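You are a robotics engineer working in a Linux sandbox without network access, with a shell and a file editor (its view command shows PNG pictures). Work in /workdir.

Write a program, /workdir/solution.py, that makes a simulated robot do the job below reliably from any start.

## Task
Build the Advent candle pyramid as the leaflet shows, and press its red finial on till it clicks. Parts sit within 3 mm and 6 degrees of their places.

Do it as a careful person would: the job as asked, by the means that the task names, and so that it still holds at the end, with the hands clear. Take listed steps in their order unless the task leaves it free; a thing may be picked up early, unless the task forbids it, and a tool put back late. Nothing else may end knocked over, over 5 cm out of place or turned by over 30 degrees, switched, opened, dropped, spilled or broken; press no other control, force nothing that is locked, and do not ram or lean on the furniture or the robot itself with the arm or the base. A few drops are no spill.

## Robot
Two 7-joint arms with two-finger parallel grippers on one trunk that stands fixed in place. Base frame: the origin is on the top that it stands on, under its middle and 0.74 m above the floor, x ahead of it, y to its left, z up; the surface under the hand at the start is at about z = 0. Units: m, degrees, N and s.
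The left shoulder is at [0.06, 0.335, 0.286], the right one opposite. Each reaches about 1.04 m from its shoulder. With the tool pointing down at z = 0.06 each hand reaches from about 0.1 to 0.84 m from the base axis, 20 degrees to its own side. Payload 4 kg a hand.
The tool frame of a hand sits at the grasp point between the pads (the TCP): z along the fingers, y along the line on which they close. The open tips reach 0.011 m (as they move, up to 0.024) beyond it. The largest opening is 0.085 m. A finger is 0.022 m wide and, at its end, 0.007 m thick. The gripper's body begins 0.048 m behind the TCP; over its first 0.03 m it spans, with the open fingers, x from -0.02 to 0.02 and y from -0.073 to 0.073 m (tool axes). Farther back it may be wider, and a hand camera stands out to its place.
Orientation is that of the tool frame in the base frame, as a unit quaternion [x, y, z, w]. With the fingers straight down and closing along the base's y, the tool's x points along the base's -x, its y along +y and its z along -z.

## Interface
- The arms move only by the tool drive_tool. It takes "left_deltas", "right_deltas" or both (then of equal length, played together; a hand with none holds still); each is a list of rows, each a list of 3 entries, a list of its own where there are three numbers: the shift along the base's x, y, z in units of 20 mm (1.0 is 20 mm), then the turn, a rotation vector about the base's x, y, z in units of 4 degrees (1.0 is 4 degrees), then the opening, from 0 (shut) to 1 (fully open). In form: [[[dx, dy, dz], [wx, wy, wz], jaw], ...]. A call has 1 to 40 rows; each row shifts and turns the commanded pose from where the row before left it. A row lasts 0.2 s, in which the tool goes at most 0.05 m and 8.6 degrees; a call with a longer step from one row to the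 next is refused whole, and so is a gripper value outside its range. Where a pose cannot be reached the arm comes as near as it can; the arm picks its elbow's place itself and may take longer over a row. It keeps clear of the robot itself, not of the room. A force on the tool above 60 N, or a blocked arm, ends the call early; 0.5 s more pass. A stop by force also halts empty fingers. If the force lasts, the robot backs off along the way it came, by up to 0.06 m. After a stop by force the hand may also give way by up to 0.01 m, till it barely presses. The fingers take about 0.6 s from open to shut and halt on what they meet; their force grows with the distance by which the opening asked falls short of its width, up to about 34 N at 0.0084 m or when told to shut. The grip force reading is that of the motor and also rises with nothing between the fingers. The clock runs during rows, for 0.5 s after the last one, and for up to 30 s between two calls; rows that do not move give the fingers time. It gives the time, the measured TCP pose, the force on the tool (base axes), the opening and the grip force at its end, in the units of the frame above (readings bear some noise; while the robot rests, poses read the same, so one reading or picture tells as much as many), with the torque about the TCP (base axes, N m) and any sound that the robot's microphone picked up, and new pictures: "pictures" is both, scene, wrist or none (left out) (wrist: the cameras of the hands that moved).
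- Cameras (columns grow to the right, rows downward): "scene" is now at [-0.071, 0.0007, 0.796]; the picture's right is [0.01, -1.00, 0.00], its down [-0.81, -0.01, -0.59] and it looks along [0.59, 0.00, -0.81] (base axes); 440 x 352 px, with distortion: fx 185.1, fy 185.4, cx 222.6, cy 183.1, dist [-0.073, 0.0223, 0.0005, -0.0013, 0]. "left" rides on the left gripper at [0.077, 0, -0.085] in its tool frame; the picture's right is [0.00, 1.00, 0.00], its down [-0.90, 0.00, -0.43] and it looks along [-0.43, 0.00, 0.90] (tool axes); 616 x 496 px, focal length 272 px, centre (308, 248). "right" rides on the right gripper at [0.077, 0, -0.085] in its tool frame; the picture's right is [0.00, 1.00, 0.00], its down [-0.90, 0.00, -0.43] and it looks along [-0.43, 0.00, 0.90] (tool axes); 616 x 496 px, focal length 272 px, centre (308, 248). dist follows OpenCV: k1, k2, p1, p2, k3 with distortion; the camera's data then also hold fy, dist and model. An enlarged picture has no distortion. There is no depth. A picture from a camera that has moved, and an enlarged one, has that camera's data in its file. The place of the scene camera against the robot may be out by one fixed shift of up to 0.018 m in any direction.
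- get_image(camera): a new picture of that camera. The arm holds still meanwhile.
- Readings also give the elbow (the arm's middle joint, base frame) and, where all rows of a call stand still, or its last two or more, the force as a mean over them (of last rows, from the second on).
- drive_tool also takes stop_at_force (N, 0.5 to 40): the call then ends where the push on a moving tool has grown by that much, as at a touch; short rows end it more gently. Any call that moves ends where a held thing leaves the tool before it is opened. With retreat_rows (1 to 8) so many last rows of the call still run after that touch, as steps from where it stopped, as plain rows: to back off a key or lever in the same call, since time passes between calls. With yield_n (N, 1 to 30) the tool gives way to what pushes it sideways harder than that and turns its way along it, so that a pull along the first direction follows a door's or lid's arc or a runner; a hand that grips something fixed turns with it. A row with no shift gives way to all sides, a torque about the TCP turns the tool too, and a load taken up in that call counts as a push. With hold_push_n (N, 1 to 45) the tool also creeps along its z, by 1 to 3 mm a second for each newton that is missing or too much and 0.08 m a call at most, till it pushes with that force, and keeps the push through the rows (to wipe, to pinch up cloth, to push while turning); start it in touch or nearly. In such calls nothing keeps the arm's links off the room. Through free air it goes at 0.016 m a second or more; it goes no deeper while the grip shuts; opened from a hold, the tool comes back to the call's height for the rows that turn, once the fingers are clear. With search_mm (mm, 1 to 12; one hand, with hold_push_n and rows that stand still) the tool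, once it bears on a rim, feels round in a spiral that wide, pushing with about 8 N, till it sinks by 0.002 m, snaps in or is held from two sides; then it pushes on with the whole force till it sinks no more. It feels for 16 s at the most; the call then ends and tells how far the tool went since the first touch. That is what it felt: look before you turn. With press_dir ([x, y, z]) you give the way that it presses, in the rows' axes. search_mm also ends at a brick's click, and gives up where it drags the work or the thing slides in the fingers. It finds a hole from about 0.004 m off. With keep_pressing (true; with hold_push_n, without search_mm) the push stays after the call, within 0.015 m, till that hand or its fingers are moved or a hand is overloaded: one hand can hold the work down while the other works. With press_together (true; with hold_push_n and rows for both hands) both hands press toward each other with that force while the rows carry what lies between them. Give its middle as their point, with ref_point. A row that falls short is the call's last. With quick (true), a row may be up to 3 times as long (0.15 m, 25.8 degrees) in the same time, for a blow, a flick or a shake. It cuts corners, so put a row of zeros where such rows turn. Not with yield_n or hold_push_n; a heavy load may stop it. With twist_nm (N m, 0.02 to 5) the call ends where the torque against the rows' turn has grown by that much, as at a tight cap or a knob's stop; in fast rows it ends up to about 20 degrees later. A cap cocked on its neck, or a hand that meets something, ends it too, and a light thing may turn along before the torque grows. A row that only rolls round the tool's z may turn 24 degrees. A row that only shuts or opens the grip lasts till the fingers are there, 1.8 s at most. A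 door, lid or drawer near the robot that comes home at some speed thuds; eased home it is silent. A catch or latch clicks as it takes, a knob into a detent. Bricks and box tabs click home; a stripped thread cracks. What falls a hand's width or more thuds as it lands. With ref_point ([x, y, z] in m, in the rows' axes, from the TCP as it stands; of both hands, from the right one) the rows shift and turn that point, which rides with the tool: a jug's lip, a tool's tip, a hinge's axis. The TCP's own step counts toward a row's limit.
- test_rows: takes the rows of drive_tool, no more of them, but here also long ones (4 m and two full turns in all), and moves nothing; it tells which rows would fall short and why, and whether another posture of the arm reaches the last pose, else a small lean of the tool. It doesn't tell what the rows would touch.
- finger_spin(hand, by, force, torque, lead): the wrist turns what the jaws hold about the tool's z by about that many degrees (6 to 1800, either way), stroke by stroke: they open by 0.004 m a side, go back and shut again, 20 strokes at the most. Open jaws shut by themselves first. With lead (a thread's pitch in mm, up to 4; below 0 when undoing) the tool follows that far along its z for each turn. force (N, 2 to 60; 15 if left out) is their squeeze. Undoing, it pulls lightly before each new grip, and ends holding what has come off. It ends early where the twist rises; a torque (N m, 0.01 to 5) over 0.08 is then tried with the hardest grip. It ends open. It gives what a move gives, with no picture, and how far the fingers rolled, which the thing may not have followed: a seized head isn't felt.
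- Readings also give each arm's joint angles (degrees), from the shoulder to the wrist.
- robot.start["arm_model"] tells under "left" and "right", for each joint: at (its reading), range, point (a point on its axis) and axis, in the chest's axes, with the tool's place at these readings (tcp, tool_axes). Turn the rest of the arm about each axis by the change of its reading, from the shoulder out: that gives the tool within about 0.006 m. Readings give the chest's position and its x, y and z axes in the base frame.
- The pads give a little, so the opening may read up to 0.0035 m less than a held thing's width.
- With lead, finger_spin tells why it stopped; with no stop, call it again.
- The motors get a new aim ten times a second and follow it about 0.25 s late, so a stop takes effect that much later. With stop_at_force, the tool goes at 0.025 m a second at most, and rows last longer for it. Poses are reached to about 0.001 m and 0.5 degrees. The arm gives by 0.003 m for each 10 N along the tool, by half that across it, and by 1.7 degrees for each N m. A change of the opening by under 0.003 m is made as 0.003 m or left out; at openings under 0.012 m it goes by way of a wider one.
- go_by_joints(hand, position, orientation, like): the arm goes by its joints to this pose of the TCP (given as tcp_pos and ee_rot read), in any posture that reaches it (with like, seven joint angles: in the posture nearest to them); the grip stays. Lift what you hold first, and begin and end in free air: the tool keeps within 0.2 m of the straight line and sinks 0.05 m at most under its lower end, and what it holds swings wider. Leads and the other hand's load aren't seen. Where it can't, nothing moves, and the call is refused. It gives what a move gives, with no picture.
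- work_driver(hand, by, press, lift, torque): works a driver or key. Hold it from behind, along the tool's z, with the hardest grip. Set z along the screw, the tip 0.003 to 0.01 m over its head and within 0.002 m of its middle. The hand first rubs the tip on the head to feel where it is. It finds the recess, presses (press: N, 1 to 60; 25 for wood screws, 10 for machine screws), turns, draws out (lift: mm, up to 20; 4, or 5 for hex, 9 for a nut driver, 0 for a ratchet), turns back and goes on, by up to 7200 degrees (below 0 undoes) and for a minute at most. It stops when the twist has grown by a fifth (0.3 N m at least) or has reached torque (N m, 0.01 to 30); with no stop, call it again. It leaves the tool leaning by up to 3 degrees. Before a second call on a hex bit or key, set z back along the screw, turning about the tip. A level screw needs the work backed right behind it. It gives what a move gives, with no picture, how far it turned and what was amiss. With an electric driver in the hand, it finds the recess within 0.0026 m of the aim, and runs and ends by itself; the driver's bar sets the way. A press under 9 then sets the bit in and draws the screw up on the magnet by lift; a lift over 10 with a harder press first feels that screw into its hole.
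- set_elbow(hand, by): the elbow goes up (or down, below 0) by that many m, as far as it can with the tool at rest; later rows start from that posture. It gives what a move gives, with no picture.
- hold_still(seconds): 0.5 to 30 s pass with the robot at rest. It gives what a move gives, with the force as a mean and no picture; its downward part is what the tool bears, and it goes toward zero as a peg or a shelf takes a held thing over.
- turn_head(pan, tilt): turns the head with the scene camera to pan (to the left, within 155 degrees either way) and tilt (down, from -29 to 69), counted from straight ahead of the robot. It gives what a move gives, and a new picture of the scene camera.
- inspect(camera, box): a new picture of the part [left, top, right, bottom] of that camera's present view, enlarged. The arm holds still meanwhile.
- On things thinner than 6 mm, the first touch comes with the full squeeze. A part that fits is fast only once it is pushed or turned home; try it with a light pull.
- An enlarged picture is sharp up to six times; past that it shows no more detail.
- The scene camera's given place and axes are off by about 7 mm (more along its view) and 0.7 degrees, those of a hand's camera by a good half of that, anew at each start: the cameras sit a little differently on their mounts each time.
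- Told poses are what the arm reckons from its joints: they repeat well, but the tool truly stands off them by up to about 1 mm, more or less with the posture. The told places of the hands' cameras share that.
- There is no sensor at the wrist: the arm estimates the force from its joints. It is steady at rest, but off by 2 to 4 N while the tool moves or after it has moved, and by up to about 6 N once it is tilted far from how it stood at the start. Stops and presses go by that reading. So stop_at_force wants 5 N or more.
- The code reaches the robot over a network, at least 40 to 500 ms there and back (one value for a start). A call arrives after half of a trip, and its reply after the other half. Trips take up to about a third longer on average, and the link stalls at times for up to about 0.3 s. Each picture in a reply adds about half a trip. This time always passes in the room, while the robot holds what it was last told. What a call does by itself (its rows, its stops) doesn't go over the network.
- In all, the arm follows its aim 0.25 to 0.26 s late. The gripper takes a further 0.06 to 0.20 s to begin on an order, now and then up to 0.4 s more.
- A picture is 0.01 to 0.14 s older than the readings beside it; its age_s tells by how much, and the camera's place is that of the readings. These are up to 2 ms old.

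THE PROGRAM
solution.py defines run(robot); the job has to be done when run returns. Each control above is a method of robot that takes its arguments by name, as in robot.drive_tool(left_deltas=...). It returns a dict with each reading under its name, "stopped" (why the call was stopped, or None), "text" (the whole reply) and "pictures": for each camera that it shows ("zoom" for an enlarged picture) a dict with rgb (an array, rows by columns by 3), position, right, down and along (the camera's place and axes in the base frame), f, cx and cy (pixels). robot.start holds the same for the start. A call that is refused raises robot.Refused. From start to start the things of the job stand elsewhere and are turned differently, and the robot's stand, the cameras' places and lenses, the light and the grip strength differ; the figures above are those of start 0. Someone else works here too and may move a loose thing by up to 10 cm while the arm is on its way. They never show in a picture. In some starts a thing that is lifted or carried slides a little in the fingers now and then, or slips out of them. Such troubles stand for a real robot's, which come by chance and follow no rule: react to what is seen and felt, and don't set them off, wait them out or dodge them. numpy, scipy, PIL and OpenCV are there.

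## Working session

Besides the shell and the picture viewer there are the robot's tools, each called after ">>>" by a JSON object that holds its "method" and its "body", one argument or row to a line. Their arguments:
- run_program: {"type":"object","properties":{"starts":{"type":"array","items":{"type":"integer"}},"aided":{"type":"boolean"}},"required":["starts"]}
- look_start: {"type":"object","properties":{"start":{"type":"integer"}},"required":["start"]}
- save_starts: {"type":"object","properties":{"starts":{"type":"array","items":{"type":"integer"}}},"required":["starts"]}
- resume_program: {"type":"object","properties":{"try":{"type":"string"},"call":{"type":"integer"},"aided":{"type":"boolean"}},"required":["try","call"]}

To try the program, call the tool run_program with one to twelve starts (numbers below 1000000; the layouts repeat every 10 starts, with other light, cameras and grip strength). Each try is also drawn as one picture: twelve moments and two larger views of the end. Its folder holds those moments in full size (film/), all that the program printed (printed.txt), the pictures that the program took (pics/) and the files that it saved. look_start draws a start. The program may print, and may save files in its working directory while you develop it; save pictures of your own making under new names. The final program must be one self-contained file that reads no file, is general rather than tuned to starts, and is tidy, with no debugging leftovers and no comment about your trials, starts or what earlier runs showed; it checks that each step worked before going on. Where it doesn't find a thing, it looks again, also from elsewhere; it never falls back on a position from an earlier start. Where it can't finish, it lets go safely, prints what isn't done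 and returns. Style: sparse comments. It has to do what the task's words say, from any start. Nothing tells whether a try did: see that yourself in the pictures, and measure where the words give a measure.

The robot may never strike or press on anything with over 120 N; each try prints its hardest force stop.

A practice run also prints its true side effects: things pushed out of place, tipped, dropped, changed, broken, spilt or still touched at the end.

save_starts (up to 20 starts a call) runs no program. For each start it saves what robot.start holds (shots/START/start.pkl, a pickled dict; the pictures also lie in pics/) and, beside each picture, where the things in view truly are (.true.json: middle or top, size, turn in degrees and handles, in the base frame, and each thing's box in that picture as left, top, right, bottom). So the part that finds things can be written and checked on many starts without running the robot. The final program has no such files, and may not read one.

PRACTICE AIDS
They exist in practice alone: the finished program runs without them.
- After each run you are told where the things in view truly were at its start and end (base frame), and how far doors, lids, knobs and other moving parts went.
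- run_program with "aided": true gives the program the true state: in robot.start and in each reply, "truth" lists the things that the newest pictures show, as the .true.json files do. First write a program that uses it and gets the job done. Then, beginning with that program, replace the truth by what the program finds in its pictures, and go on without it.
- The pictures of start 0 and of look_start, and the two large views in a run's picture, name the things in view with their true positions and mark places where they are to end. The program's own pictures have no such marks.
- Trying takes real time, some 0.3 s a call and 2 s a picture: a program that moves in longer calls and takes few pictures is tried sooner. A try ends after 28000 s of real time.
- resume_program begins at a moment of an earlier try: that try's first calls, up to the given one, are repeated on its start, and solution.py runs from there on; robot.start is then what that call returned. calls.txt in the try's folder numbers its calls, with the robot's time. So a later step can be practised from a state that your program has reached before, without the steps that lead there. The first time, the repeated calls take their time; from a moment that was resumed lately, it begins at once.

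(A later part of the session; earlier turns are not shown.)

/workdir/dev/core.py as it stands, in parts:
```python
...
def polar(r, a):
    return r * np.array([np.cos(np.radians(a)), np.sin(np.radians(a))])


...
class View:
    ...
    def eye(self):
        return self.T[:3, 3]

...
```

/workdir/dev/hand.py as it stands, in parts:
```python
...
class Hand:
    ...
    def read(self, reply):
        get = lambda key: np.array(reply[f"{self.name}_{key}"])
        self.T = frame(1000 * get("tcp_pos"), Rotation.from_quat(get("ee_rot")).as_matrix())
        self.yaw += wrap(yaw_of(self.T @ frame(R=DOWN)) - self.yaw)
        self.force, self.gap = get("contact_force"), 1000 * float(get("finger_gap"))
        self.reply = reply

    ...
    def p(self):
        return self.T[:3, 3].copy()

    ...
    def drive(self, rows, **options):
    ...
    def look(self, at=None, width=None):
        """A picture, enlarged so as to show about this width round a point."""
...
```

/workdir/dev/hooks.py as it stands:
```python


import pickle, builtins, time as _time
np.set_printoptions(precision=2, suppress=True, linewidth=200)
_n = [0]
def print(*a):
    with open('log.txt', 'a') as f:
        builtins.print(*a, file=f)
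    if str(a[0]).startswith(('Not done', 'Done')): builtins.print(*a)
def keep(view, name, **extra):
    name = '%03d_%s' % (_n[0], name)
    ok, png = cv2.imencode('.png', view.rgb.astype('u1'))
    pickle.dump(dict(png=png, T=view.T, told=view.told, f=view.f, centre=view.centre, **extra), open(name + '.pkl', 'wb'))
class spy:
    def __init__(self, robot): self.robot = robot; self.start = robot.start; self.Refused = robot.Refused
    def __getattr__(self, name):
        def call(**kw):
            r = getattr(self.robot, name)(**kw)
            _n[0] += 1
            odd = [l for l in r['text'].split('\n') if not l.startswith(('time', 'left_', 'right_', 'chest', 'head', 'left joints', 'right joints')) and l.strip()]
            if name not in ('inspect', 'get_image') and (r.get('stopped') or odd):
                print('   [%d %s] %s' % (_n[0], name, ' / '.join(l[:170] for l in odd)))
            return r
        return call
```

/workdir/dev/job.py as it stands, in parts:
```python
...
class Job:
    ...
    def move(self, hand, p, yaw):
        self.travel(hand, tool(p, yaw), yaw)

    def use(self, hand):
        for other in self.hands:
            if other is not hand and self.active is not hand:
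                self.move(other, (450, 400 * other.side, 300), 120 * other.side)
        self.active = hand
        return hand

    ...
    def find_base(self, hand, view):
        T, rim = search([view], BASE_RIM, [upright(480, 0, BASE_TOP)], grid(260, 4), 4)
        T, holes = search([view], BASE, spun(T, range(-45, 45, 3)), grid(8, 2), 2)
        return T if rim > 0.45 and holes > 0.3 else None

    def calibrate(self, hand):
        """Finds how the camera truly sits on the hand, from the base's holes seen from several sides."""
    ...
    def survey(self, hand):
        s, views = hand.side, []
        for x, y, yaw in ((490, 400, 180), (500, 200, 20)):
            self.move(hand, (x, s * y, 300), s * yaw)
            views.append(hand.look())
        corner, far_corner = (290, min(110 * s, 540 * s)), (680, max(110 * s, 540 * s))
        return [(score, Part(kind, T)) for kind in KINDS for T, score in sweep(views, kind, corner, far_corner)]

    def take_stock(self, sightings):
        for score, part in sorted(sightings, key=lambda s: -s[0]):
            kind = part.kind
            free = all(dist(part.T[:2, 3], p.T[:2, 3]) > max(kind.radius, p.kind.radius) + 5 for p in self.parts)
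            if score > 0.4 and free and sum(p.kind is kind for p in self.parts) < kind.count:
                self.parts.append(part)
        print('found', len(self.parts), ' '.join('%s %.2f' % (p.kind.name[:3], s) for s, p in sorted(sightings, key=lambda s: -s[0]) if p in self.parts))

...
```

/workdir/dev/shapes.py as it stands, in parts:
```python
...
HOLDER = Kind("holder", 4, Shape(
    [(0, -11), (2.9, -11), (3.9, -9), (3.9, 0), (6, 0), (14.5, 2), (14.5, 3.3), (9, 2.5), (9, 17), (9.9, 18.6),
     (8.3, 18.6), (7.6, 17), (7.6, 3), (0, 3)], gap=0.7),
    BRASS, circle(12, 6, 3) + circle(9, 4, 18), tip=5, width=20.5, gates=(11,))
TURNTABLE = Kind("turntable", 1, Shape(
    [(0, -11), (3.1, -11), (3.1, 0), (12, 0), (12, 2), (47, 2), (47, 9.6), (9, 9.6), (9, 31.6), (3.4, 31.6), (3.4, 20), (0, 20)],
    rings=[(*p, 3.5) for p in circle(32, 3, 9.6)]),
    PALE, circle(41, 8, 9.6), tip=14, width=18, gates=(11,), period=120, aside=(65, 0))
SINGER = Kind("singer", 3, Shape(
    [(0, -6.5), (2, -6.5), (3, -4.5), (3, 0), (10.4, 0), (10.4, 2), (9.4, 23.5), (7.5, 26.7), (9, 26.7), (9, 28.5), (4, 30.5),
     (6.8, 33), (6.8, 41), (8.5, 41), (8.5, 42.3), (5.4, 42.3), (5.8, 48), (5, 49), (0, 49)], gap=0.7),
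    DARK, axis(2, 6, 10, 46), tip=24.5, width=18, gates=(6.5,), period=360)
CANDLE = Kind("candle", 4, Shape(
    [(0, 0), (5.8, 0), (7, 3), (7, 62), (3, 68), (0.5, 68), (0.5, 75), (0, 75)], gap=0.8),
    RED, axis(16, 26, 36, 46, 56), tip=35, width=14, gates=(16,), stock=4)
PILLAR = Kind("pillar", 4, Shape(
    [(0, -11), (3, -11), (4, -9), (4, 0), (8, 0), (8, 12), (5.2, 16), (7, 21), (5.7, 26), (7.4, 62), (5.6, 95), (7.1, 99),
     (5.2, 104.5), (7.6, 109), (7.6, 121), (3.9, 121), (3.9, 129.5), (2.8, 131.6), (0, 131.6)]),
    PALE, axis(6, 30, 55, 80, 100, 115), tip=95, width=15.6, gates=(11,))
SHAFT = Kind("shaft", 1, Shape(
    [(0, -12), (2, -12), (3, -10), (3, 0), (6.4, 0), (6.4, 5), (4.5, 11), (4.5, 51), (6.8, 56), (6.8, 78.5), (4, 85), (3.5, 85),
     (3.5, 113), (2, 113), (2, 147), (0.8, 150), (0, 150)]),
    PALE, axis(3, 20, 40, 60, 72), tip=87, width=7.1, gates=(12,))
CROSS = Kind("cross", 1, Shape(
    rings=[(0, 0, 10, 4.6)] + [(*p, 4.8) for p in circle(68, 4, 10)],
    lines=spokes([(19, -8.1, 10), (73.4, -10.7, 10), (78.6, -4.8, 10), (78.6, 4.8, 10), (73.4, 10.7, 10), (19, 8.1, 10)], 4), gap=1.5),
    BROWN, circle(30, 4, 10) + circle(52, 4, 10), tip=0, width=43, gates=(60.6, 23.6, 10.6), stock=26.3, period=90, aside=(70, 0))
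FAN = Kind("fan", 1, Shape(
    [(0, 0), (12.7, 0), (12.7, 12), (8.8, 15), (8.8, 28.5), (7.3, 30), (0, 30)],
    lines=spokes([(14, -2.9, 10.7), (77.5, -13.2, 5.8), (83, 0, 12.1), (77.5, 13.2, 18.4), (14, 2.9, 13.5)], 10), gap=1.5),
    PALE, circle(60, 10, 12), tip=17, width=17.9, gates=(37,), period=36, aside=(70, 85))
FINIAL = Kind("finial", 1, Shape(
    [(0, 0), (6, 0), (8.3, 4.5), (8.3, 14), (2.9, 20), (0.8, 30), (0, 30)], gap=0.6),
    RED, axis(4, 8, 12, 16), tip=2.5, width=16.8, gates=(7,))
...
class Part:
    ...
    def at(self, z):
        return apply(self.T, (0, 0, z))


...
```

>>> {"method": "run_program", "body": {
  "starts": [0,2,3,4],
  "aided": true
}}

```text
start 0: the program ran to its end; ended at 871 s after 439 calls; force stops 0; side effects: none; picture: runs/017_start0/film.png
truly, at the start (base frame, m): pyramid base middle [0.544, -0.033, 0.01], turned 76.0 degrees; pyramid turntable middle [0.45, -0.333, 0.026], turned 89.0 degrees; carol singer middle [0.594, -0.389, 0.037], turned 89.0 degrees; carol singer middle [0.595, -0.337, 0.037], turned 89.0 degrees; carol singer middle [0.597, -0.285, 0.037], turned 89.0 degrees; turned pillar middle [0.359, -0.383, 0.076], turned 89.0 degrees; brass candle holder middle [0.539, -0.388, 0.02], turned 89.0 degrees; turned pillar middle [0.36, -0.331, 0.076], turned 89.0 degrees; brass candle holder middle [0.54, -0.336, 0.02], turned 89.0 degrees; turned pillar middle [0.362, -0.279, 0.076], turned 89.0 degrees; brass candle holder middle [0.542, -0.284, 0.02], turned 89.0 degrees; turned pillar middle [0.363, -0.227, 0.076], turned 89.0 degrees; brass candle holder middle [0.543, -0.232, 0.02], turned 89.0 degrees; pyramid shaft middle [0.453, -0.229, 0.085], turned 89.0 degrees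; red pyramid candle middle [0.35, 0.21, 0.038], turned 90.0 degrees; red pyramid candle middle [0.405, 0.21, 0.038], turned 90.0 degrees
truly, at the end (base frame, m): pyramid base middle [0.544, -0.033, 0.01], turned 76.0 degrees; pyramid turntable middle [0.544, -0.033, 0.03], turned 77.0 degrees; carol singer middle [0.523, -0.057, 0.052], turned -42.0 degrees; carol singer middle [0.534, -0.003, 0.052], turned -161.0 degrees; turned pillar middle [0.527, -0.1, 0.08], turned 89.0 degrees; brass candle holder middle [0.475, -0.075, 0.024], turned 89.0 degrees; turned pillar middle [0.477, -0.017, 0.08], turned 135.0 degrees; brass candle holder middle [0.585, -0.102, 0.024], turned 135.0 degrees; turned pillar middle [0.61, -0.05, 0.08], turned 44.0 degrees; turned pillar middle [0.56, 0.033, 0.08], turned 134.0 degrees; brass candle holder middle [0.612, 0.008, 0.024], turned 149.0 degrees; red pyramid candle middle [0.585, -0.102, 0.058], turned 105.0 degrees; red pyramid candle middle [0.475, -0.075, 0.058], turned 91.0 degrees; red pyramid candle middle [0.503, 0.035, 0.058], turned 90.0 degrees; red pyramid candle middle [0.612, 0.009, 0.058], turned 91.0 degrees; pyramid cross piece middle [0.544, -0.033, 0.145], turned 166.0 degrees
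Done

start 2: the program ran to its end; ended at 799 s after 409 calls; force stops 0; side effects: pyramid finial is still touched; picture: runs/017_start2/film.png
truly, at the start (base frame, m): pyramid base middle [0.55, -0.014, 0.01], turned 83.0 degrees; pyramid turntable middle [0.464, -0.332, 0.026], turned 91.0 degrees; carol singer middle [0.61, -0.382, 0.037], turned 91.0 degrees; carol singer middle [0.609, -0.33, 0.037], turned 91.0 degrees; carol singer middle [0.608, -0.278, 0.037], turned 91.0 degrees; turned pillar middle [0.375, -0.385, 0.076], turned 91.0 degrees; brass candle holder middle [0.555, -0.383, 0.02], turned 91.0 degrees; turned pillar middle [0.374, -0.333, 0.076], turned 91.0 degrees; brass candle holder middle [0.554, -0.331, 0.02], turned 91.0 degrees; turned pillar middle [0.373, -0.281, 0.076], turned 91.0 degrees; brass candle holder middle [0.553, -0.279, 0.02], turned 91.0 degrees; turned pillar middle [0.372, -0.229, 0.076], turned 91.0 degrees; brass candle holder middle [0.552, -0.227, 0.02], turned 91.0 degrees; pyramid shaft middle [0.462, -0.228, 0.085], turned 91.0 degrees; red pyramid candle middle [0.35, 0.21, 0.038], turned 90.0 degrees; red pyramid candle middle [0.405, 0.21, 0.038], turned 90.0 degrees
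truly, at the end (base frame, m): pyramid base middle [0.55, -0.014, 0.01], turned 83.0 degrees; pyramid turntable middle [0.551, -0.014, 0.03], turned 83.0 degrees; carol singer middle [0.531, -0.039, 0.052], turned -35.0 degrees; carol singer middle [0.539, 0.016, 0.052], turned -160.0 degrees; turned pillar middle [0.542, -0.081, 0.08], turned 84.0 degrees; turned pillar middle [0.483, -0.006, 0.08], turned 128.0 degrees; turned pillar middle [0.618, -0.022, 0.08], turned 128.0 degrees; turned pillar middle [0.559, 0.054, 0.08], turned 128.0 degrees; pyramid shaft middle [0.551, -0.014, 0.12], turned 84.0 degrees; red pyramid candle middle [0.6, -0.077, 0.058], turned 83.0 degrees; red pyramid candle middle [0.488, -0.063, 0.058], turned 83.0 degrees; red pyramid candle middle [0.501, 0.05, 0.058], turned 83.0 degrees; red pyramid candle middle [0.613, 0.035, 0.058], turned 83.0 degrees; pyramid cross piece middle [0.551, -0.014, 0.145], turned 173.0 degrees; fan wheel middle [0.551, -0.014, 0.177], turned 83.0 degrees; red finial middle [0.553, -0.014, 0.214], turned 86.0 degrees
Not done: the finial did not go in

start 3: the program ran to its end; ended at 577 s after 372 calls; force stops 0; side effects: pyramid cross is still touched; picture: runs/017_start3/film.png
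truly, at the start (base frame, m): pyramid base middle [0.519, -0.049, 0.01], turned 93.0 degrees; pyramid turntable middle [0.461, -0.346, 0.026], turned 86.0 degrees; carol singer middle [0.603, -0.407, 0.037], turned 86.0 degrees; carol singer middle [0.606, -0.355, 0.037], turned 86.0 degrees; carol singer middle [0.609, -0.303, 0.037], turned 86.0 degrees; turned pillar middle [0.368, -0.392, 0.076], turned 86.0 degrees; brass candle holder middle [0.548, -0.403, 0.02], turned 86.0 degrees; turned pillar middle [0.372, -0.34, 0.076], turned 86.0 degrees; brass candle holder middle [0.551, -0.351, 0.02], turned 86.0 degrees; turned pillar middle [0.375, -0.288, 0.076], turned 86.0 degrees; brass candle holder middle [0.554, -0.299, 0.02], turned 86.0 degrees; turned pillar middle [0.378, -0.236, 0.076], turned 86.0 degrees; brass candle holder middle [0.558, -0.248, 0.02], turned 86.0 degrees; pyramid shaft middle [0.468, -0.242, 0.085], turned 86.0 degrees; red pyramid candle middle [0.35, 0.2, 0.038], turned 91.0 degrees; red pyramid candle middle [0.405, 0.201, 0.038], turned 91.0 degrees
truly, at the end (base frame, m): pyramid base middle [0.519, -0.049, 0.01], turned 93.0 degrees; pyramid turntable middle [0.519, -0.049, 0.03], turned 95.0 degrees; carol singer middle [0.506, -0.078, 0.052], turned -27.0 degrees; carol singer middle [0.5, -0.023, 0.052], turned -139.0 degrees; carol singer middle [0.551, -0.046, 0.052], turned 95.0 degrees; turned pillar middle [0.523, -0.117, 0.08], turned 89.0 degrees; brass candle holder middle [0.466, -0.109, 0.024], turned 89.0 degrees; turned pillar middle [0.451, -0.053, 0.08], turned 45.0 degrees; brass candle holder middle [0.579, -0.102, 0.024], turned 137.0 degrees; turned pillar middle [0.586, -0.045, 0.08], turned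 45.0 degrees; brass candle holder middle [0.459, 0.004, 0.024], turned 136.0 degrees; turned pillar middle [0.515, 0.019, 0.08], turned 46.0 degrees; brass candle holder middle [0.572, 0.01, 0.024], turned 149.0 degrees; pyramid shaft middle [0.519, -0.049, 0.119], turned 88.0 degrees; red pyramid candle middle [0.579, -0.101, 0.058], turned 95.0 degrees; red pyramid candle middle [0.466, -0.109, 0.058], turned 95.0 degrees
Not done: the cross did not go in

start 4: the program ran to its end; ended at 760 s after 435 calls; force stops 0; side effects: none; picture: runs/017_start4/film.png
truly, at the start (base frame, m): pyramid base middle [0.506, -0.035, 0.01], turned 75.0 degrees; pyramid turntable middle [0.457, -0.336, 0.026], turned 92.0 degrees; carol singer middle [0.604, -0.383, 0.037], turned 92.0 degrees; carol singer middle [0.602, -0.331, 0.037], turned 92.0 degrees; carol singer middle [0.6, -0.279, 0.037], turned 92.0 degrees; turned pillar middle [0.369, -0.391, 0.076], turned 92.0 degrees; brass candle holder middle [0.549, -0.385, 0.02], turned 92.0 degrees; turned pillar middle [0.367, -0.339, 0.076], turned 92.0 degrees; brass candle holder middle [0.547, -0.333, 0.02], turned 92.0 degrees; turned pillar middle [0.365, -0.287, 0.076], turned 92.0 degrees; brass candle holder middle [0.545, -0.281, 0.02], turned 92.0 degrees; turned pillar middle [0.364, -0.235, 0.076], turned 92.0 degrees; brass candle holder middle [0.544, -0.229, 0.02], turned 92.0 degrees; pyramid shaft middle [0.454, -0.232, 0.085], turned 92.0 degrees; red pyramid candle middle [0.351, 0.197, 0.038], turned 93.0 degrees; red pyramid candle middle [0.406, 0.2, 0.038], turned 93.0 degrees
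truly, at the end (base frame, m): pyramid base middle [0.506, -0.035, 0.01], turned 75.0 degrees; pyramid turntable middle [0.506, -0.035, 0.03], turned 76.0 degrees; carol singer middle [0.485, -0.057, 0.052], turned -42.0 degrees; carol singer middle [0.498, -0.004, 0.052], turned -164.0 degrees; turned pillar middle [0.489, -0.101, 0.08], turned 92.0 degrees; brass candle holder middle [0.437, -0.075, 0.024], turned 92.0 degrees; turned pillar middle [0.44, -0.018, 0.08], turned 137.0 degrees; brass candle holder middle [0.546, -0.104, 0.024], turned 47.0 degrees; turned pillar middle [0.572, -0.052, 0.08], turned 136.0 degrees; turned pillar middle [0.523, 0.031, 0.08], turned 137.0 degrees; brass candle holder middle [0.575, 0.006, 0.024], turned 152.0 degrees; red pyramid candle middle [0.546, -0.103, 0.058], turned 94.0 degrees; red pyramid candle middle [0.437, -0.075, 0.058], turned 94.0 degrees; red pyramid candle middle [0.466, 0.034, 0.058], turned 94.0 degrees; red pyramid candle middle [0.574, 0.006, 0.058], turned 94.0 degrees; pyramid cross piece middle [0.506, -0.034, 0.145], turned 165.0 degrees
Done
```

```bash
cd /workdir && for r in runs/017*; do echo $r; ls -l --time-style=full-iso $r/*.pkl | awk '{print $7}' | sed -n '1p;$p'; grep -E "^cal|found|\[[0-9]+ |searched|Not|Done" $r/log.txt | cut -c1-220; done
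```

```text
runs/017_start0
20:55:34.010769759
21:10:33.642813436
cal left 0.85 0.91 56 [  1.98   1.13   0.58   0.17  -0.08   0.22 543.26 -32.88 -13.93] 0.162
cal right 0.86 0.83 56 [  0.52  -1.34   2.52  -0.61  -0.32  -0.3  543.84 -33.2  -14.19] 0.142
found 20 fan 0.76 can 0.74 can 0.68 can 0.68 can 0.66 tur 0.65 hol 0.64 hol 0.64 pil 0.64 hol 0.63 fin 0.63 sin 0.62 sin 0.61 pil 0.60 cro 0.59 pil 0.59 hol 0.58 sin 0.58 pil 0.56 sha 0.48
   [431 drive_tool] heard: snap
Done
runs/017_start2
20:55:33.735423902
21:08:53.770013252
cal left 0.85 0.87 52 [  3.35   0.09  -3.55  -0.32   0.03   0.07 549.78 -14.63  -7.2 ] 0.13
cal right 0.85 0.96 62 [ -1.39  -1.13  -5.91   0.34   0.2    0.01 550.23 -14.01  -7.05] 0.15
found 20 fan 0.77 can 0.76 can 0.71 can 0.69 can 0.66 hol 0.66 fin 0.65 pil 0.64 sin 0.64 tur 0.64 hol 0.63 hol 0.63 sin 0.61 hol 0.60 pil 0.59 pil 0.58 sin 0.57 cro 0.56 pil 0.53 sha 0.49
   [89 drive_tool] stopped in row 5 (right hand): the force on the tool changed by as much as was asked; the commanded pose now lies on the row's line, as far along as the tool got
   [91 drive_tool] the right tool went since the first touch: [0.0004, 0.0004, -0.0091] / stopped in row 3 (right hand): it sank and bears again, or is held from two sides; the commanded pose is now the measured one
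 searched [ 0.39  0.07 -1.22] [0.  0.7 1. ]
   [407 drive_tool] stopped in row 5 (left hand): the force on the tool changed by as much as was asked; the commanded pose now lies on the row's line, as far along as the tool got
Not done: the finial did not go in
runs/017_start3
20:55:07.621978407
21:05:35.593992985
cal left 0.83 0.94 59 [  0.48   3.03   7.12  -0.04  -0.44  -0.09 518.5  -49.43   3.18] 0.1
cal right 0.86 0.82 32 [  3.6   -3.4    8.71   0.05   0.08  -0.41 518.51 -49.99   3.4 ] 0.086
found 20 fan 0.77 can 0.73 can 0.73 can 0.69 can 0.68 hol 0.64 cro 0.64 fin 0.63 tur 0.63 sin 0.62 pil 0.62 hol 0.61 pil 0.60 hol 0.60 hol 0.59 sin 0.58 sin 0.57 pil 0.54 sha 0.51 pil 0.50
   [126 drive_tool] stopped in row 5 (right hand): the force on the tool changed by as much as was asked; the commanded pose now lies on the row's line, as far along as the tool got
   [128 drive_tool] the right tool went since the first touch: [-0.0007, -0.0002, -0.0092] / stopped in row 3 (right hand): it sank and bears again, or is held from two sides; the commanded pose is now the measured one
 searched [ 0.17  0.11 -1.2 ] [-1.4 -1.1  1.9]
   [219 drive_tool] stopped in row 5 (left hand): the force on the tool changed by as much as was asked; the commanded pose now lies on the row's line, as far along as the tool got
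   [368 drive_tool] stopped in row 5 (left hand): the force on the tool changed by as much as was asked; the commanded pose now lies on the row's line, as far along as the tool got
   [370 drive_tool] the left tool went since the first touch: [-0.001, 0.0003, 0.0]
 searched [ 0.4  -0.13 21.9 ] [-0.9 -0.5  7.8]
Not done: the cross did not go in
runs/017_start4
20:55:26.916995776
21:09:06.369379493
cal left 0.86 0.62 35 [ -1.07   0.9   -4.24   0.14  -0.11  -0.06 506.48 -33.96 -14.5 ] 0.209
cal right 0.85 0.91 60 [ -2.78   0.81   1.29  -0.16  -0.26  -0.13 505.7  -35.09 -14.71] 0.132
found 20 fan 0.77 can 0.74 can 0.73 can 0.70 hol 0.69 can 0.68 tur 0.66 hol 0.65 sin 0.65 fin 0.64 pil 0.64 hol 0.63 hol 0.63 pil 0.62 cro 0.62 sin 0.61 pil 0.60 sin 0.59 pil 0.55 sha 0.51
   [199 drive_tool] stopped in row 6 (left hand): the force on the tool changed by as much as was asked; the commanded pose now lies on the row's line, as far along as the tool got
   [290 drive_tool] stopped in row 5 (right hand): the force on the tool changed by as much as was asked; the commanded pose now lies on the row's line, as far along as the tool got
   [292 drive_tool] the right tool went since the first touch: [-0.0003, -0.0001, -0.0012]
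 searched [ 1.11  0.23 -2.48] [ 0.3 -0.7  7.9]
   [427 drive_tool] heard: snap
Done
```

```bash
cd /workdir; sed -n '/^cross/,$p' runs/017_start0/log.txt | cut -c1-150; echo ======; sed -n '/^fan/,$p' runs/017_start2/log.txt| cut -c1-150; echo =====;  sed -n '/^shaft/,$p' runs/017_start3/log.txt| cut -c1-150; echo ====; sed -n '/^finial/,$p' runs/017_start4/log.txt| cut -c1-150; grep -B9 -A5 -E "^   \[(89|126|219|199|290) " runs/017*/log.txt -h | cut -c1-130 | grep -v grip
```

```text
cross t 527.6 698.3
 measure cross [536.13 267.59  26.26] moved [ 2.13 -2.41 -0.04] tilt 0.0 yaw 0.1 score 0.78 share 0.70
   home 2 [-0.32  0.3   1.62]
   home 0 [ 0.08 -0.8   0.82]
 closed yaw 135 gap 44.9 [-0.6 -1.2  1.2] off [ 0.28 -0.1   0.72]
 grip [-0.25 -0.11 23.19] moved [ 0.   -0.14  0.75] [-0.04  0.1   0.03] score 0.76 share 0.84 gap 44.9
 seat yaw 211 [543.21 -33.12 140.96] moved [-0.63  0.08 -0.04] score 0.60 share 0.52
 grip [-0.25 -0.2  23.21] moved [ 0.   -0.09  0.77] [-0.03 -0.17 -0.03] score 0.68 share 0.74 gap 44.9
   home 63.1 [ 0.7  -0.32 63.6 ]
   home 61.1 [-0.1   0.28 61.4 ]
   home 26.1 [ 0.1  -0.32 25.  ]
   home 24.1 [ 0.1  -0.42 24.1 ]
   home 13.1 [ 0.3   0.98 13.1 ]
   home 11.1 [-0.7  -0.72 11.5 ]
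   home -0.5 [ 0.7   0.78 -0.3 ]
 insert left [ 0.7   0.78 -0.3 ] [0.4 0.3 0.4] False
 measure cross [544.31 -32.2  140.92] moved [ 1.1   0.92 -0.04] tilt 0.0 yaw 76.3 score 0.75 share 0.79
fan t 745.2 704.3
 measure fan [407.96 349.73  14.85] moved [ 1.96 -0.27 -0.15] tilt 0.0 yaw 18.0 score 0.85 share 0.59
   home 2 [-0.15  0.64  1.58]
   home 0 [-0.25 -0.66  0.68]
 closed yaw 180 gap 17.9 [-0.5  0.4  1.5] off [-0.15 -0.66  0.78]
 grip [ 0.15  0.02 42.57] moved [-0.01  0.49  0.62] [-0.04  0.11  0.14] score 0.83 share 0.62 gap 17.9
 seat yaw 166 [543.3  -34.05 164.6 ] moved [-0.54 -0.85 -0.  ] score 0.60 share 0.89
 grip [ 0.15 -0.05 42.67] moved [-0.   -0.07  0.72] [-0.05  0.25 -0.09] score 0.68 share 0.53 gap 17.9
   home 39.5 [ 0.57  0.21 39.85]
   home 37.5 [-0.41  0.22 37.15]
   home -0.5 [ 0.19 -0.58 -1.35]
 insert left [ 0.19 -0.58 -1.35] [0.4 0.  1.4] False
 measure fan [545.18 -33.9  164.6 ] moved [ 1.88  0.14 -0.  ] tilt 0.0 yaw 3.6 score 0.63 share 0.42
finial t 785.1 704.3
 measure finial [594.9 339.8  15. ] moved [ 0.9 -0.2 -0. ] tilt 0.0 yaw 0.0 score 0.65 share 0.87
   home 2 [-0.1  -0.29  3.06]
   home 0 [ 0.2   0.11 -0.34]
 closed yaw 180 gap 16.8 [ 0.7 -1.1 -0.1] off [ 0.2   0.21 -0.34]
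 grip [-0.26 -0.11 26.27] moved [-0.   -0.26 -0.14] [ 0.   -0.65  0.  ] score 0.58 share 0.83 gap 16.8
 seat yaw 183 [544.66 -33.82 194.6 ] moved [-0.52  0.06  0.01] score 0.42 share 0.56
 grip [-0.26 -0.13 25.5 ] moved [-0.   -0.03 -0.9 ] [-0.01 -1.09 -0.  ] score 0.59 share 0.70 gap 16.8
   home 9.5 [-0.31 -1.06  9.89]
   home 7.5 [-0.21  0.84  7.39]
   home -0.5 [-0.11  0.24 -0.31]
 insert left [-0.11  0.24 -0.31] [-0.7 -0.2 -0.9] False
 measure finial [545.16 -33.03 194.59] moved [ 0.5   0.79 -0.01] tilt 0.0 yaw 3.6 score 0.65 share 0.80
   home 8 [0.94 0.19 7.72]
   home 4 [ 0.14 -0.16  4.03]
 press [ 0.14 -0.16  4.03] [-0.6 -1.1  0.6]
 press [-0.66 -0.11  2.42] [-1.7 -0.1 -0.3]
 press [ 0.04 -0.16  2.03] [-0.5  0.1  0.7]
 press [0.94 0.14 0.43] [-1.  -0.7  1.3]
 press [-0.86  0.04 -1.57] [-1.6  0.6  2.7]
 press [ 0.24  0.14 -3.47] [-1.3  1.2  3.1]
 press [ 0.24  0.24 -4.37] [-1.6  1.   5.5]
 press [ 0.29  0.14 -4.47] [-0.4  0.   7.7]
 press [ 0.04 -0.3  -4.57] [-0.8  0.1  8.8]
 press [ 0.64 -0.5  -4.37] [-0.5  0.5 11.5]
 press [ 0.49 -0.15 -4.56] [-1.1  0.4 11.6]
 press [-0.71  0.05 -4.76] [ 0.1 -0.7 13.9]
 press [ 0.64  0.1  -4.75] [-0.2 -0.9 15.1]
 press [-0.26 -1.05 -4.94] [-0.3 -1.8 16.8]
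 press [ 0.39  0.01 -5.13] [-0.5 -1.2 18.6]
 press [ 0.54 -0.69 -5.23] [ 0.5 -0.9 19.2]
 press [ 0.34  0.11 -5.33] [ 1.  -0.2 20.8]
 press [ 0.19  0.36 -5.92] [ 0.   0.6 23.2]
 press [ 0.23 -0.59 -6.01] [ 0.2 -0.4 24.4]
   [431 drive_tool] heard: snap
 press [ 0.18  0.47 -5.91] [ 0.8 -1.8 24.8]
 measure finial [546.18 -32.8  194.58] moved [ 1.02  0.23 -0.01] tilt 0.0 yaw 3.6 score 0.64 share 0.65
Done
======
fan t 728.7 689.4
 measure fan [409.02 349.53  14.87] moved [-0.98 -0.47 -0.13] tilt 0.1 yaw 17.8 score 0.84 share 0.58
   home 2 [ 0.31 -0.54  2.06]
   home 0 [-0.39  0.46  0.26]
 closed yaw 180 gap 18.1 [-0.5 -1.6 -0.1] off [-0.29  0.36  0.36]
 grip [ 0.32  0.38 41.6 ] moved [-0.01  0.01  0.07] [-0.    0.01  0.04] score 0.85 share 0.59 gap 18.1
 seat yaw 173 [550.91 -14.93 164.6 ] moved [ 0.68 -0.92 -0.  ] score 0.62 share 0.88
 grip [ 0.32  0.33 41.79] moved [-0.   -0.04  0.26] [-0.03  0.24 -0.05] score 0.71 share 0.50 gap 18.1
   home 39.5 [-0.01  0.36 39.37]
   home 37.5 [-0.01 -0.94 37.37]
   home -0.5 [-0.01  0.46 -1.03]
 insert left [-0.01  0.46 -1.03] [-0.3 -0.3 -0.1] False
 measure fan [553.12 -14.72 164.6 ] moved [2.21 0.21 0.  ] tilt 0.0 yaw 10.8 score 0.66 share 0.44
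finial t 767.1 689.4
 measure finial [595.38 339.4   15.  ] moved [-0.62 -0.6   0.  ] tilt 0.0 yaw -0.0 score 0.66 share 0.89
   home 2 [ 0.01 -0.11  1.95]
   home 0 [-0.09 -0.21  0.15]
 closed yaw 180 gap 16.6 [ 2.1 -0.7 -0.3] off [ 0.01 -0.21  0.25]
 grip [-0.08  0.36 26.91] moved [-0.    0.56 -0.09] [ 0.02 -0.67  0.  ] score 0.53 share 0.84 gap 16.6
 seat yaw 176 [552.72 -14.69 194.6 ] moved [-0.39  0.04 -0.  ] score 0.37 share 0.61
 grip [-0.08  0.35 26.9 ] moved [-0.  -0.  -0.1] [ 0.02 -0.74  0.  ] score 0.58 share 0.84 gap 16.6
   home 9.5 [ 0.23 -0.25  9.4 ]
   home 7.5 [0.13 0.15 7.5 ]
   [407 drive_tool] stopped in row 5 (left hand): the force on the tool changed by as much as was asked; the commanded pose now lies on the row's line
 insert left [ 0.53 -0.31  4.3 ] [ 0.8 -0.7  2.7] True
Not done: the finial did not go in
=====
shaft t 408.5 507.9
 measure shaft [ 467.01 -243.1    15.01] moved [-0.99  0.9   0.01] tilt 0.0 yaw -0.0 score 0.65 share 0.81
   home 2 [ 0.42 -0.45  1.49]
   home 0 [-0.58 -0.65  0.29]
 closed yaw -180 gap 7.0 [ 0.7 -0.1  0.6] off [-0.68  0.55  0.39]
 grip [  0.61   0.23 110.35] moved [ 0.   -0.37 -1.34] [ 0.05 -0.77  0.  ] score 0.57 share 0.65 gap 7.0
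 seat yaw -178 [518.82 -49.73  51.62] moved [ 0.19  0.13 -0.01] score 0.71 share 0.80
 grip [  0.61   0.11 110.63] moved [-0.   -0.12 -1.06] [ 0.11 -0.64  0.  ] score 0.51 share 0.63 gap 7.0
   home 14.5 [ 0.13 -0.39 14.59]
   home 12.5 [-0.07  0.61 12.29]
   home -0.5 [ 0.53  0.01 -0.71]
 insert left [ 0.53  0.01 -0.71] [-1.9 -0.3 -0.1] False
 measure shaft [519.78 -49.67  51.61] moved [ 0.96  0.07 -0.01] tilt 0.1 yaw 2.6 score 0.49 share 0.71
cross t 408.5 531.0
 measure cross [534.41 262.1   26.24] moved [ 0.41  0.1  -0.06] tilt 0.0 yaw 1.2 score 0.77 share 0.85
   home 2 [0.09 0.08 2.34]
   home 0 [0.29 0.18 0.34]
 closed yaw 136 gap 44.9 [ 0.1 -2.2  0.4] off [ 0.49 -0.12  0.64]
 grip [-0.44 -0.27 23.42] moved [ 0.   -0.49  1.06] [-0.05  0.3   0.24] score 0.72 share 0.71 gap 44.9
 seat yaw 139 [518.31 -49.98 141.03] moved [-0.2   0.01  0.03] score 0.62 share 0.47
 grip [-0.44 -0.4  23.53] moved [ 0.   -0.14  1.17] [-0.01  0.43 -0.04] score 0.58 share 0.65 gap 44.9
   home 63.1 [ 0.16  0.1  62.8 ]
   home 61.1 [-0.94 -0.9  61.9 ]
   home 26.1 [ 0.66  0.7  25.9 ]
   home 24.1 [-0.74 -0.2  24.4 ]
   [368 drive_tool] stopped in row 5 (left hand): the force on the tool changed by as much as was asked; the commanded pose now lies on the row's line
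 insert left [ 0.76 -0.5  21.9 ] [-0.4 -0.4  1.3] True
   [370 drive_tool] the left tool went since the first touch: [-0.001, 0.0003, 0.0]
 searched [ 0.4  -0.13 21.9 ] [-0.9 -0.5  7.8]
Not done: the cross did not go in
====
finial t 694.0 624.3
 measure finial [588.68 341.58  15.  ] moved [ 0.68 -0.42  0.  ] tilt 0.0 yaw -0.0 score 0.65 share 0.88
   home 2 [-0.49  0.42  1.25]
   home 0 [ 0.81 -0.68  0.45]
 closed yaw 180 gap 16.9 [ 1.2 -1.5  0.1] off [ 0.81 -0.48  0.45]
 grip [-0.71  0.11 27.28] moved [-0.    0.47  0.08] [ 0.01 -0.81 -0.  ] score 0.58 share 0.79 gap 16.9
 seat yaw 174 [507.59 -33.65 194.58] moved [-1.25 -0.89  0.  ] score 0.40 share 0.59
 grip [-0.71  0.09 27.13] moved [-0.   -0.02 -0.08] [ 0.01 -1.1  -0.  ] score 0.59 share 0.83 gap 16.9
   home 9.5 [-0.01 -0.31  9.62]
   home 7.5 [0.44 0.39 7.32]
   home -0.5 [-0.31 -0.41 -0.58]
 insert left [-0.31 -0.41 -0.58] [ 1.3 -1.3  0. ] False
 measure finial [509.04 -33.86 194.57] moved [ 1.45 -0.21 -0.01] tilt 0.0 yaw -5.7 score 0.65 share 0.73
   home 8 [ 0.3  -0.57  8.03]
   home 4 [0.3  0.53 3.73]
 press [0.3  0.53 3.73] [-1.5 -0.6  0. ]
 press [-0.1  -0.57  2.83] [ 1.4 -1.4  0. ]
 press [-0.1   0.53  0.73] [ 1.1 -0.8 -0.8]
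 press [ 0.    0.43 -0.17] [ 0.1 -0.5  0.6]
 press [-0.2  -0.67 -1.77] [-0.1 -1.2 -0.8]
 press [ 0.    0.43 -3.37] [-0.4  0.5  1.9]
 press [ 0.05 -0.67 -4.08] [0.1 0.7 3.7]
 press [ 0.3  -0.22 -4.17] [1.5 0.7 4.8]
 press [-0.01  0.43 -4.26] [1.7 1.4 6.7]
 press [ 0.69 -0.27 -4.46] [1.1 1.8 9.9]
 press [ 0.1  -0.43 -4.45] [ 1.   1.3 10.8]
 press [ 0.39 -0.58 -4.55] [ 0.7 -1.4 12.2]
 press [-0.26  0.42 -4.75] [ 0.2 -1.3 15.5]
   [427 drive_tool] heard: snap
 press [ 0.93 -0.43 -4.64] [ 1.2 -1.5 15.4]
 measure finial [509.47 -33.45 194.56] moved [ 0.43  0.41 -0.01] tilt 0.0 yaw -5.7 score 0.61 share 0.59
Done
 measure holder [ 553.71 -331.08   14.98] moved [-0.29 -1.08 -0.02] tilt 0.0 yaw 0.0 score 0.61 share 0.68
   home 2 [0.38 0.67 2.22]
   home 0 [-0.72 -0.63 -0.48]
 closed yaw -135 gap 20.0 [0.6 2.1 1.9] off [ 0.38 -0.43 -0.18]
 seat yaw -187 [599.26 -77.06  20.01] moved [-0.17  0.03  0.01] score 0.96 share 0.99
   home 13.5 [-0.08 -0.61 14.08]
   home 11.5 [ 0.02 -0.11 10.88]
   [89 drive_tool] stopped in row 5 (right hand): the force on the tool changed by as much as was asked; the commanded pose now li
 insert left [ 0.02 -0.31  7.58] [-0.7  0.8 -0.5] True
   [91 drive_tool] the right tool went since the first touch: [0.0004, 0.0004, -0.0091] / stopped in row 3 (right hand): it sank a
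 searched [ 0.39  0.07 -1.22] [0.  0.7 1. ]
 measure holder [599.95 -76.6   19.97] moved [ 0.69  0.45 -0.03] tilt 0.0 yaw -52.0 score 0.62 share 0.71
holder t 60.5 213.7
--
 measure turntable [ 460.53 -346.31   15.  ] moved [-1.47  1.69  0.  ] tilt 0.0 yaw -3.6 score 0.70 share 0.49
   home 2 [0.16 0.51 1.84]
   home 0 [ 0.06 -0.79  0.94]
 closed yaw -180 gap 17.9 [-0.1  0.9  1.3] off [ 0.06 -0.59  0.94]
 seat yaw -173 [518.64 -49.86  20.  ] moved [0.13 0.12 0.  ] score 0.93 share 0.99
   home 13.5 [-0.04  0.31 14.5 ]
   home 11.5 [-0.24 -0.59 11.1 ]
   [126 drive_tool] stopped in row 5 (right hand): the force on the tool changed by as much as was asked; the commanded pose now l
 insert left [0.76 0.11 7.9 ] [-1.3 -0.6  0.4] True
   [128 drive_tool] the right tool went since the first touch: [-0.0007, -0.0002, -0.0092] / stopped in row 3 (right hand): it san
 searched [ 0.17  0.11 -1.2 ] [-1.4 -1.1  1.9]
 measure turntable [518.63 -49.86  20.03] moved [-0.01 -0.    0.03] tilt 0.0 yaw 2.6 score 0.76 share 0.51
singer t 50.6 222.5
--
 measure candle [349.55 199.71   3.99] moved [ 1.55 -0.29 -0.01] tilt 0.1 yaw 0.0 score 0.80 share 0.86
   home 2 [-0.05  0.42  2.61]
   home 0 [-0.15  0.32  0.01]
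 closed yaw 180 gap 14.0 [ 0.7 -0.2  0.8] off [-0.15  0.32  0.01]
 seat yaw 183 [ 578.04 -102.02   22.95] moved [-0.16  0.89 -0.02] score 0.63 share 0.69
   home 18.5 [ 1.22  0.5  18.94]
   home 16.5 [-1.2  -0.6  16.04]
   [219 drive_tool] stopped in row 5 (left hand): the force on the tool changed by as much as was asked; the commanded pose now li
 insert left [0.8  0.9  1.24] [-1.1 -0.4  1.4] True
 measure candle [ 577.91 -101.7    22.98] moved [-0.13  0.33  0.02] tilt 0.1 yaw 3.4 score 0.71 share 0.86
candle t 350.4 302.6
 measure candle [529.47 409.36   4.  ] moved [ 1.47  1.36 -0.  ] tilt 0.1 yaw 0.0 score 0.77 share 0.85
   home 2 [ 0.23 -0.34  2.8 ]
--
 measure candle [406.18 200.22   4.  ] moved [ 0.18 -1.78 -0.  ] tilt 0.0 yaw -0.0 score 0.82 share 0.85
   home 2 [-0.47  0.81  2.4 ]
   home 0 [ 1.03 -0.79  0.2 ]
 closed yaw 180 gap 14.0 [ 0.2 -0.3  1.4] off [ 1.03 -0.69  0.4 ]
 seat yaw 180 [437.45 -74.6   22.96] moved [ 0.7   0.53 -0.02] score 0.61 share 0.68
   home 18.5 [ 0.22 -0.55 18.34]
   home 16.5 [ 0.12 -0.05 17.04]
   [199 drive_tool] stopped in row 6 (left hand): the force on the tool changed by as much as was asked; the commanded pose now li
 insert left [-0.38 -0.65  0.94] [ 0.  -0.9  0.9] True
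 measure candle [437.04 -74.35  22.97] moved [-0.41  0.25  0.  ] tilt 0.0 yaw 0.3 score 0.73 share 0.84
candle t 363.8 338.1
 measure candle [351.89 196.87   3.99] moved [ 1.89 -1.13 -0.01] tilt 0.0 yaw -0.0 score 0.78 share 0.85
   home 2 [0.   0.08 2.71]
--
 measure pillar [ 365.21 -286.56   15.02] moved [-0.79 -0.56  0.02] tilt 0.0 yaw -0.0 score 0.63 share 0.53
   home 2 [ 0.59 -0.15  2.08]
   home 0 [ 0.29 -0.15  0.48]
 closed yaw -225 gap 15.1 [ 0.  -0.7  0.7] off [ 0.39 -0.25  0.48]
 seat yaw -180 [571.68 -52.06  20.  ] moved [0.21 0.29 0.  ] score 0.89 share 0.98
   home 13.5 [-0.15  0.27 13.52]
   home 11.5 [ 0.15 -0.53 11.32]
   [290 drive_tool] stopped in row 5 (right hand): the force on the tool changed by as much as was asked; the commanded pose now l
 insert left [0.39 0.87 9.32] [ 0.9  0.1 -0.6] True
   [292 drive_tool] the right tool went since the first touch: [-0.0003, -0.0001, -0.0012]
 searched [ 1.11  0.23 -2.48] [ 0.3 -0.7  7.9]
 measure pillar [571.87 -51.67  20.02] moved [0.18 0.39 0.02] tilt 0.0 yaw 45.3 score 0.60 share 0.53
pillar t 456.6 532.4
```

```bash
cd /workdir
cat dev/core.py dev/shapes.py dev/hand.py dev/hooks.py dev/job.py - > solution.py <<'E'

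def run(robot):
    job = Job(spy(robot))
    job.base = job.find_base(job.hands[0], View(job.hands[0].picture, job.hands[0].p, np.eye(4)))
    sightings = []
    for hand in job.hands:
        job.use(hand); job.calibrate(hand); sightings += job.survey(hand)
    job.take_stock(sightings)
    for kind in (HOLDER, SINGER, TURNTABLE, PILLAR, SHAFT, CANDLE, CROSS, FAN, FINIAL):
        part = min((p for p in job.parts if p.kind is kind), key=lambda p: abs(p.T[1, 3]))
        hand = job.use(job.hands[0 if part.T[1, 3] > 0 else 1])
        for k, yaw in enumerate((45, 160, 280)):
            yaw *= hand.side
            mid = part.at(kind.height / 2)
            d = 0.75 * (275 - mid[2]) - 77
            job.move(hand, (*(mid[:2] - polar(d, yaw)), 190), yaw)
            keep(hand.look(mid, 2 * kind.radius + 0.7 * kind.height + 16), f'{kind.name}_m{k}', pose=part.T, tool=hand.T)
    H = job.use(job.hands[0])
    job.move(H, (540, 40, 200), 180)
    H.drive([[[0, 0, 0], [0, 0, 0], 1.0]] * 3)
    cmd = H.p
    def do(d, **o):
        nonlocal cmd
        r = robot.drive_tool(left_deltas=[[(np.array(x) / 20).tolist(), [0, 0, 0], 1.0] for x in d], **o)
        H.read(r); cmd = cmd + np.sum(d, 0)
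        return H.p - cmd
    rng = np.random.default_rng(0)
    for o in ({}, dict(stop_at_force=12)):
        for size in (1.3, 2.4, 3.2, 5):
            E, F = [], []
            for k in range(8):
                j = rng.uniform(-.5, .5, 3)
                do([j + [size, size, size + 3]], **o)
                E.append(do([[-size] * 3], **o))
                F.append(do([[0, 0, -3]], **o))
                do([-j + [8, 8, 8], [-8, -8, -8]])
            print(o, size, 'mean', np.mean(E, 0), 'std', np.std(E, 0), 'then down', np.mean(F, 0), np.std(F, 0))
E
```

```text
(no output)
```

>>> {"method": "run_program", "body": {
  "starts": [3],
  "aided": true
}}

```text
start 3: the program ran to its end; ended at 461 s after 351 calls; force stops 0; side effects: none; picture: runs/018_start3/film.png
truly, at the start (base frame, m): pyramid base middle [0.519, -0.049, 0.01], turned 93.0 degrees; pyramid turntable middle [0.461, -0.346, 0.026], turned 86.0 degrees; carol singer middle [0.603, -0.407, 0.037], turned 86.0 degrees; carol singer middle [0.606, -0.355, 0.037], turned 86.0 degrees; carol singer middle [0.609, -0.303, 0.037], turned 86.0 degrees; turned pillar middle [0.368, -0.392, 0.076], turned 86.0 degrees; brass candle holder middle [0.548, -0.403, 0.02], turned 86.0 degrees; turned pillar middle [0.372, -0.34, 0.076], turned 86.0 degrees; brass candle holder middle [0.551, -0.351, 0.02], turned 86.0 degrees; turned pillar middle [0.375, -0.288, 0.076], turned 86.0 degrees; brass candle holder middle [0.554, -0.299, 0.02], turned 86.0 degrees; turned pillar middle [0.378, -0.236, 0.076], turned 86.0 degrees; brass candle holder middle [0.558, -0.248, 0.02], turned 86.0 degrees; pyramid shaft middle [0.468, -0.242, 0.085], turned 86.0 degrees; red pyramid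 candle middle [0.35, 0.2, 0.038], turned 91.0 degrees; red pyramid candle middle [0.405, 0.201, 0.038], turned 91.0 degrees
truly, at the end (base frame, m): pyramid base middle [0.519, -0.049, 0.01], turned 93.0 degrees; pyramid turntable middle [0.461, -0.346, 0.026], turned 86.0 degrees; carol singer middle [0.603, -0.407, 0.037], turned 86.0 degrees; carol singer middle [0.606, -0.355, 0.037], turned 86.0 degrees; carol singer middle [0.609, -0.303, 0.037], turned 86.0 degrees; turned pillar middle [0.368, -0.392, 0.076], turned 86.0 degrees; brass candle holder middle [0.548, -0.403, 0.02], turned 86.0 degrees; turned pillar middle [0.372, -0.34, 0.076], turned 86.0 degrees; brass candle holder middle [0.551, -0.351, 0.02], turned 86.0 degrees; turned pillar middle [0.375, -0.288, 0.076], turned 86.0 degrees; brass candle holder middle [0.554, -0.299, 0.02], turned 86.0 degrees; turned pillar middle [0.378, -0.236, 0.076], turned 86.0 degrees; brass candle holder middle [0.558, -0.248, 0.02], turned 86.0 degrees; pyramid shaft middle [0.468, -0.242, 0.085], turned 86.0 degrees; red pyramid candle middle [0.35, 0.2, 0.038], turned 91.0 degrees; red pyramid candle middle [0.405, 0.201, 0.038], turned 91.0 degrees
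```

```bash
cd /workdir; cut -c1-200 runs/018_start3/log.txt
```

```text
cal left 0.83 0.95 59 [  0.57   2.75   7.15  -0.09  -0.45  -0.13 518.54 -49.61   3.2 ] 0.119
cal right 0.84 0.82 48 [  3.61  -3.08   8.78   0.16   0.06  -0.28 518.52 -50.14   3.31] 0.136
found 20 fan 0.77 can 0.74 can 0.73 can 0.70 can 0.66 hol 0.66 cro 0.64 pil 0.63 sin 0.63 tur 0.63 fin 0.63 hol 0.61 sin 0.61 pil 0.61 hol 0.59 sin 0.59 hol 0.58 pil 0.56 pil 0.51 sha 0.50
{} 1.3 mean [ 0.74  0.39 -0.28] std [0.21 0.2  0.32] then down [ 0.73  0.46 -0.08] [0.12 0.15 0.28]
{} 2.4 mean [ 0.62  0.44 -0.08] std [0.3  0.18 0.21] then down [ 0.68  0.3  -0.05] [0.21 0.22 0.27]
{} 3.2 mean [ 0.46  0.42 -0.29] std [0.26 0.2  0.33] then down [ 0.56  0.24 -0.09] [0.18 0.14 0.36]
{} 5 mean [ 0.27  0.62 -0.41] std [0.32 0.23 0.28] then down [ 0.47  0.25 -0.21] [0.33 0.24 0.34]
{'stop_at_force': 12} 1.3 mean [ 0.61  0.42 -0.06] std [0.27 0.18 0.18] then down [ 0.69  0.47 -0.43] [0.25 0.23 0.39]
{'stop_at_force': 12} 2.4 mean [ 0.51  0.3  -0.12] std [0.35 0.24 0.43] then down [ 0.72  0.29 -0.16] [0.12 0.21 0.31]
{'stop_at_force': 12} 3.2 mean [ 0.39  0.35 -0.16] std [0.26 0.28 0.43] then down [ 0.5   0.12 -0.17] [0.27 0.2  0.28]
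{'stop_at_force': 12} 5 mean [ 0.47  0.45 -0.2 ] std [0.16 0.29 0.24] then down [ 0.59  0.27 -0.22] [0.26 0.29 0.32]
```

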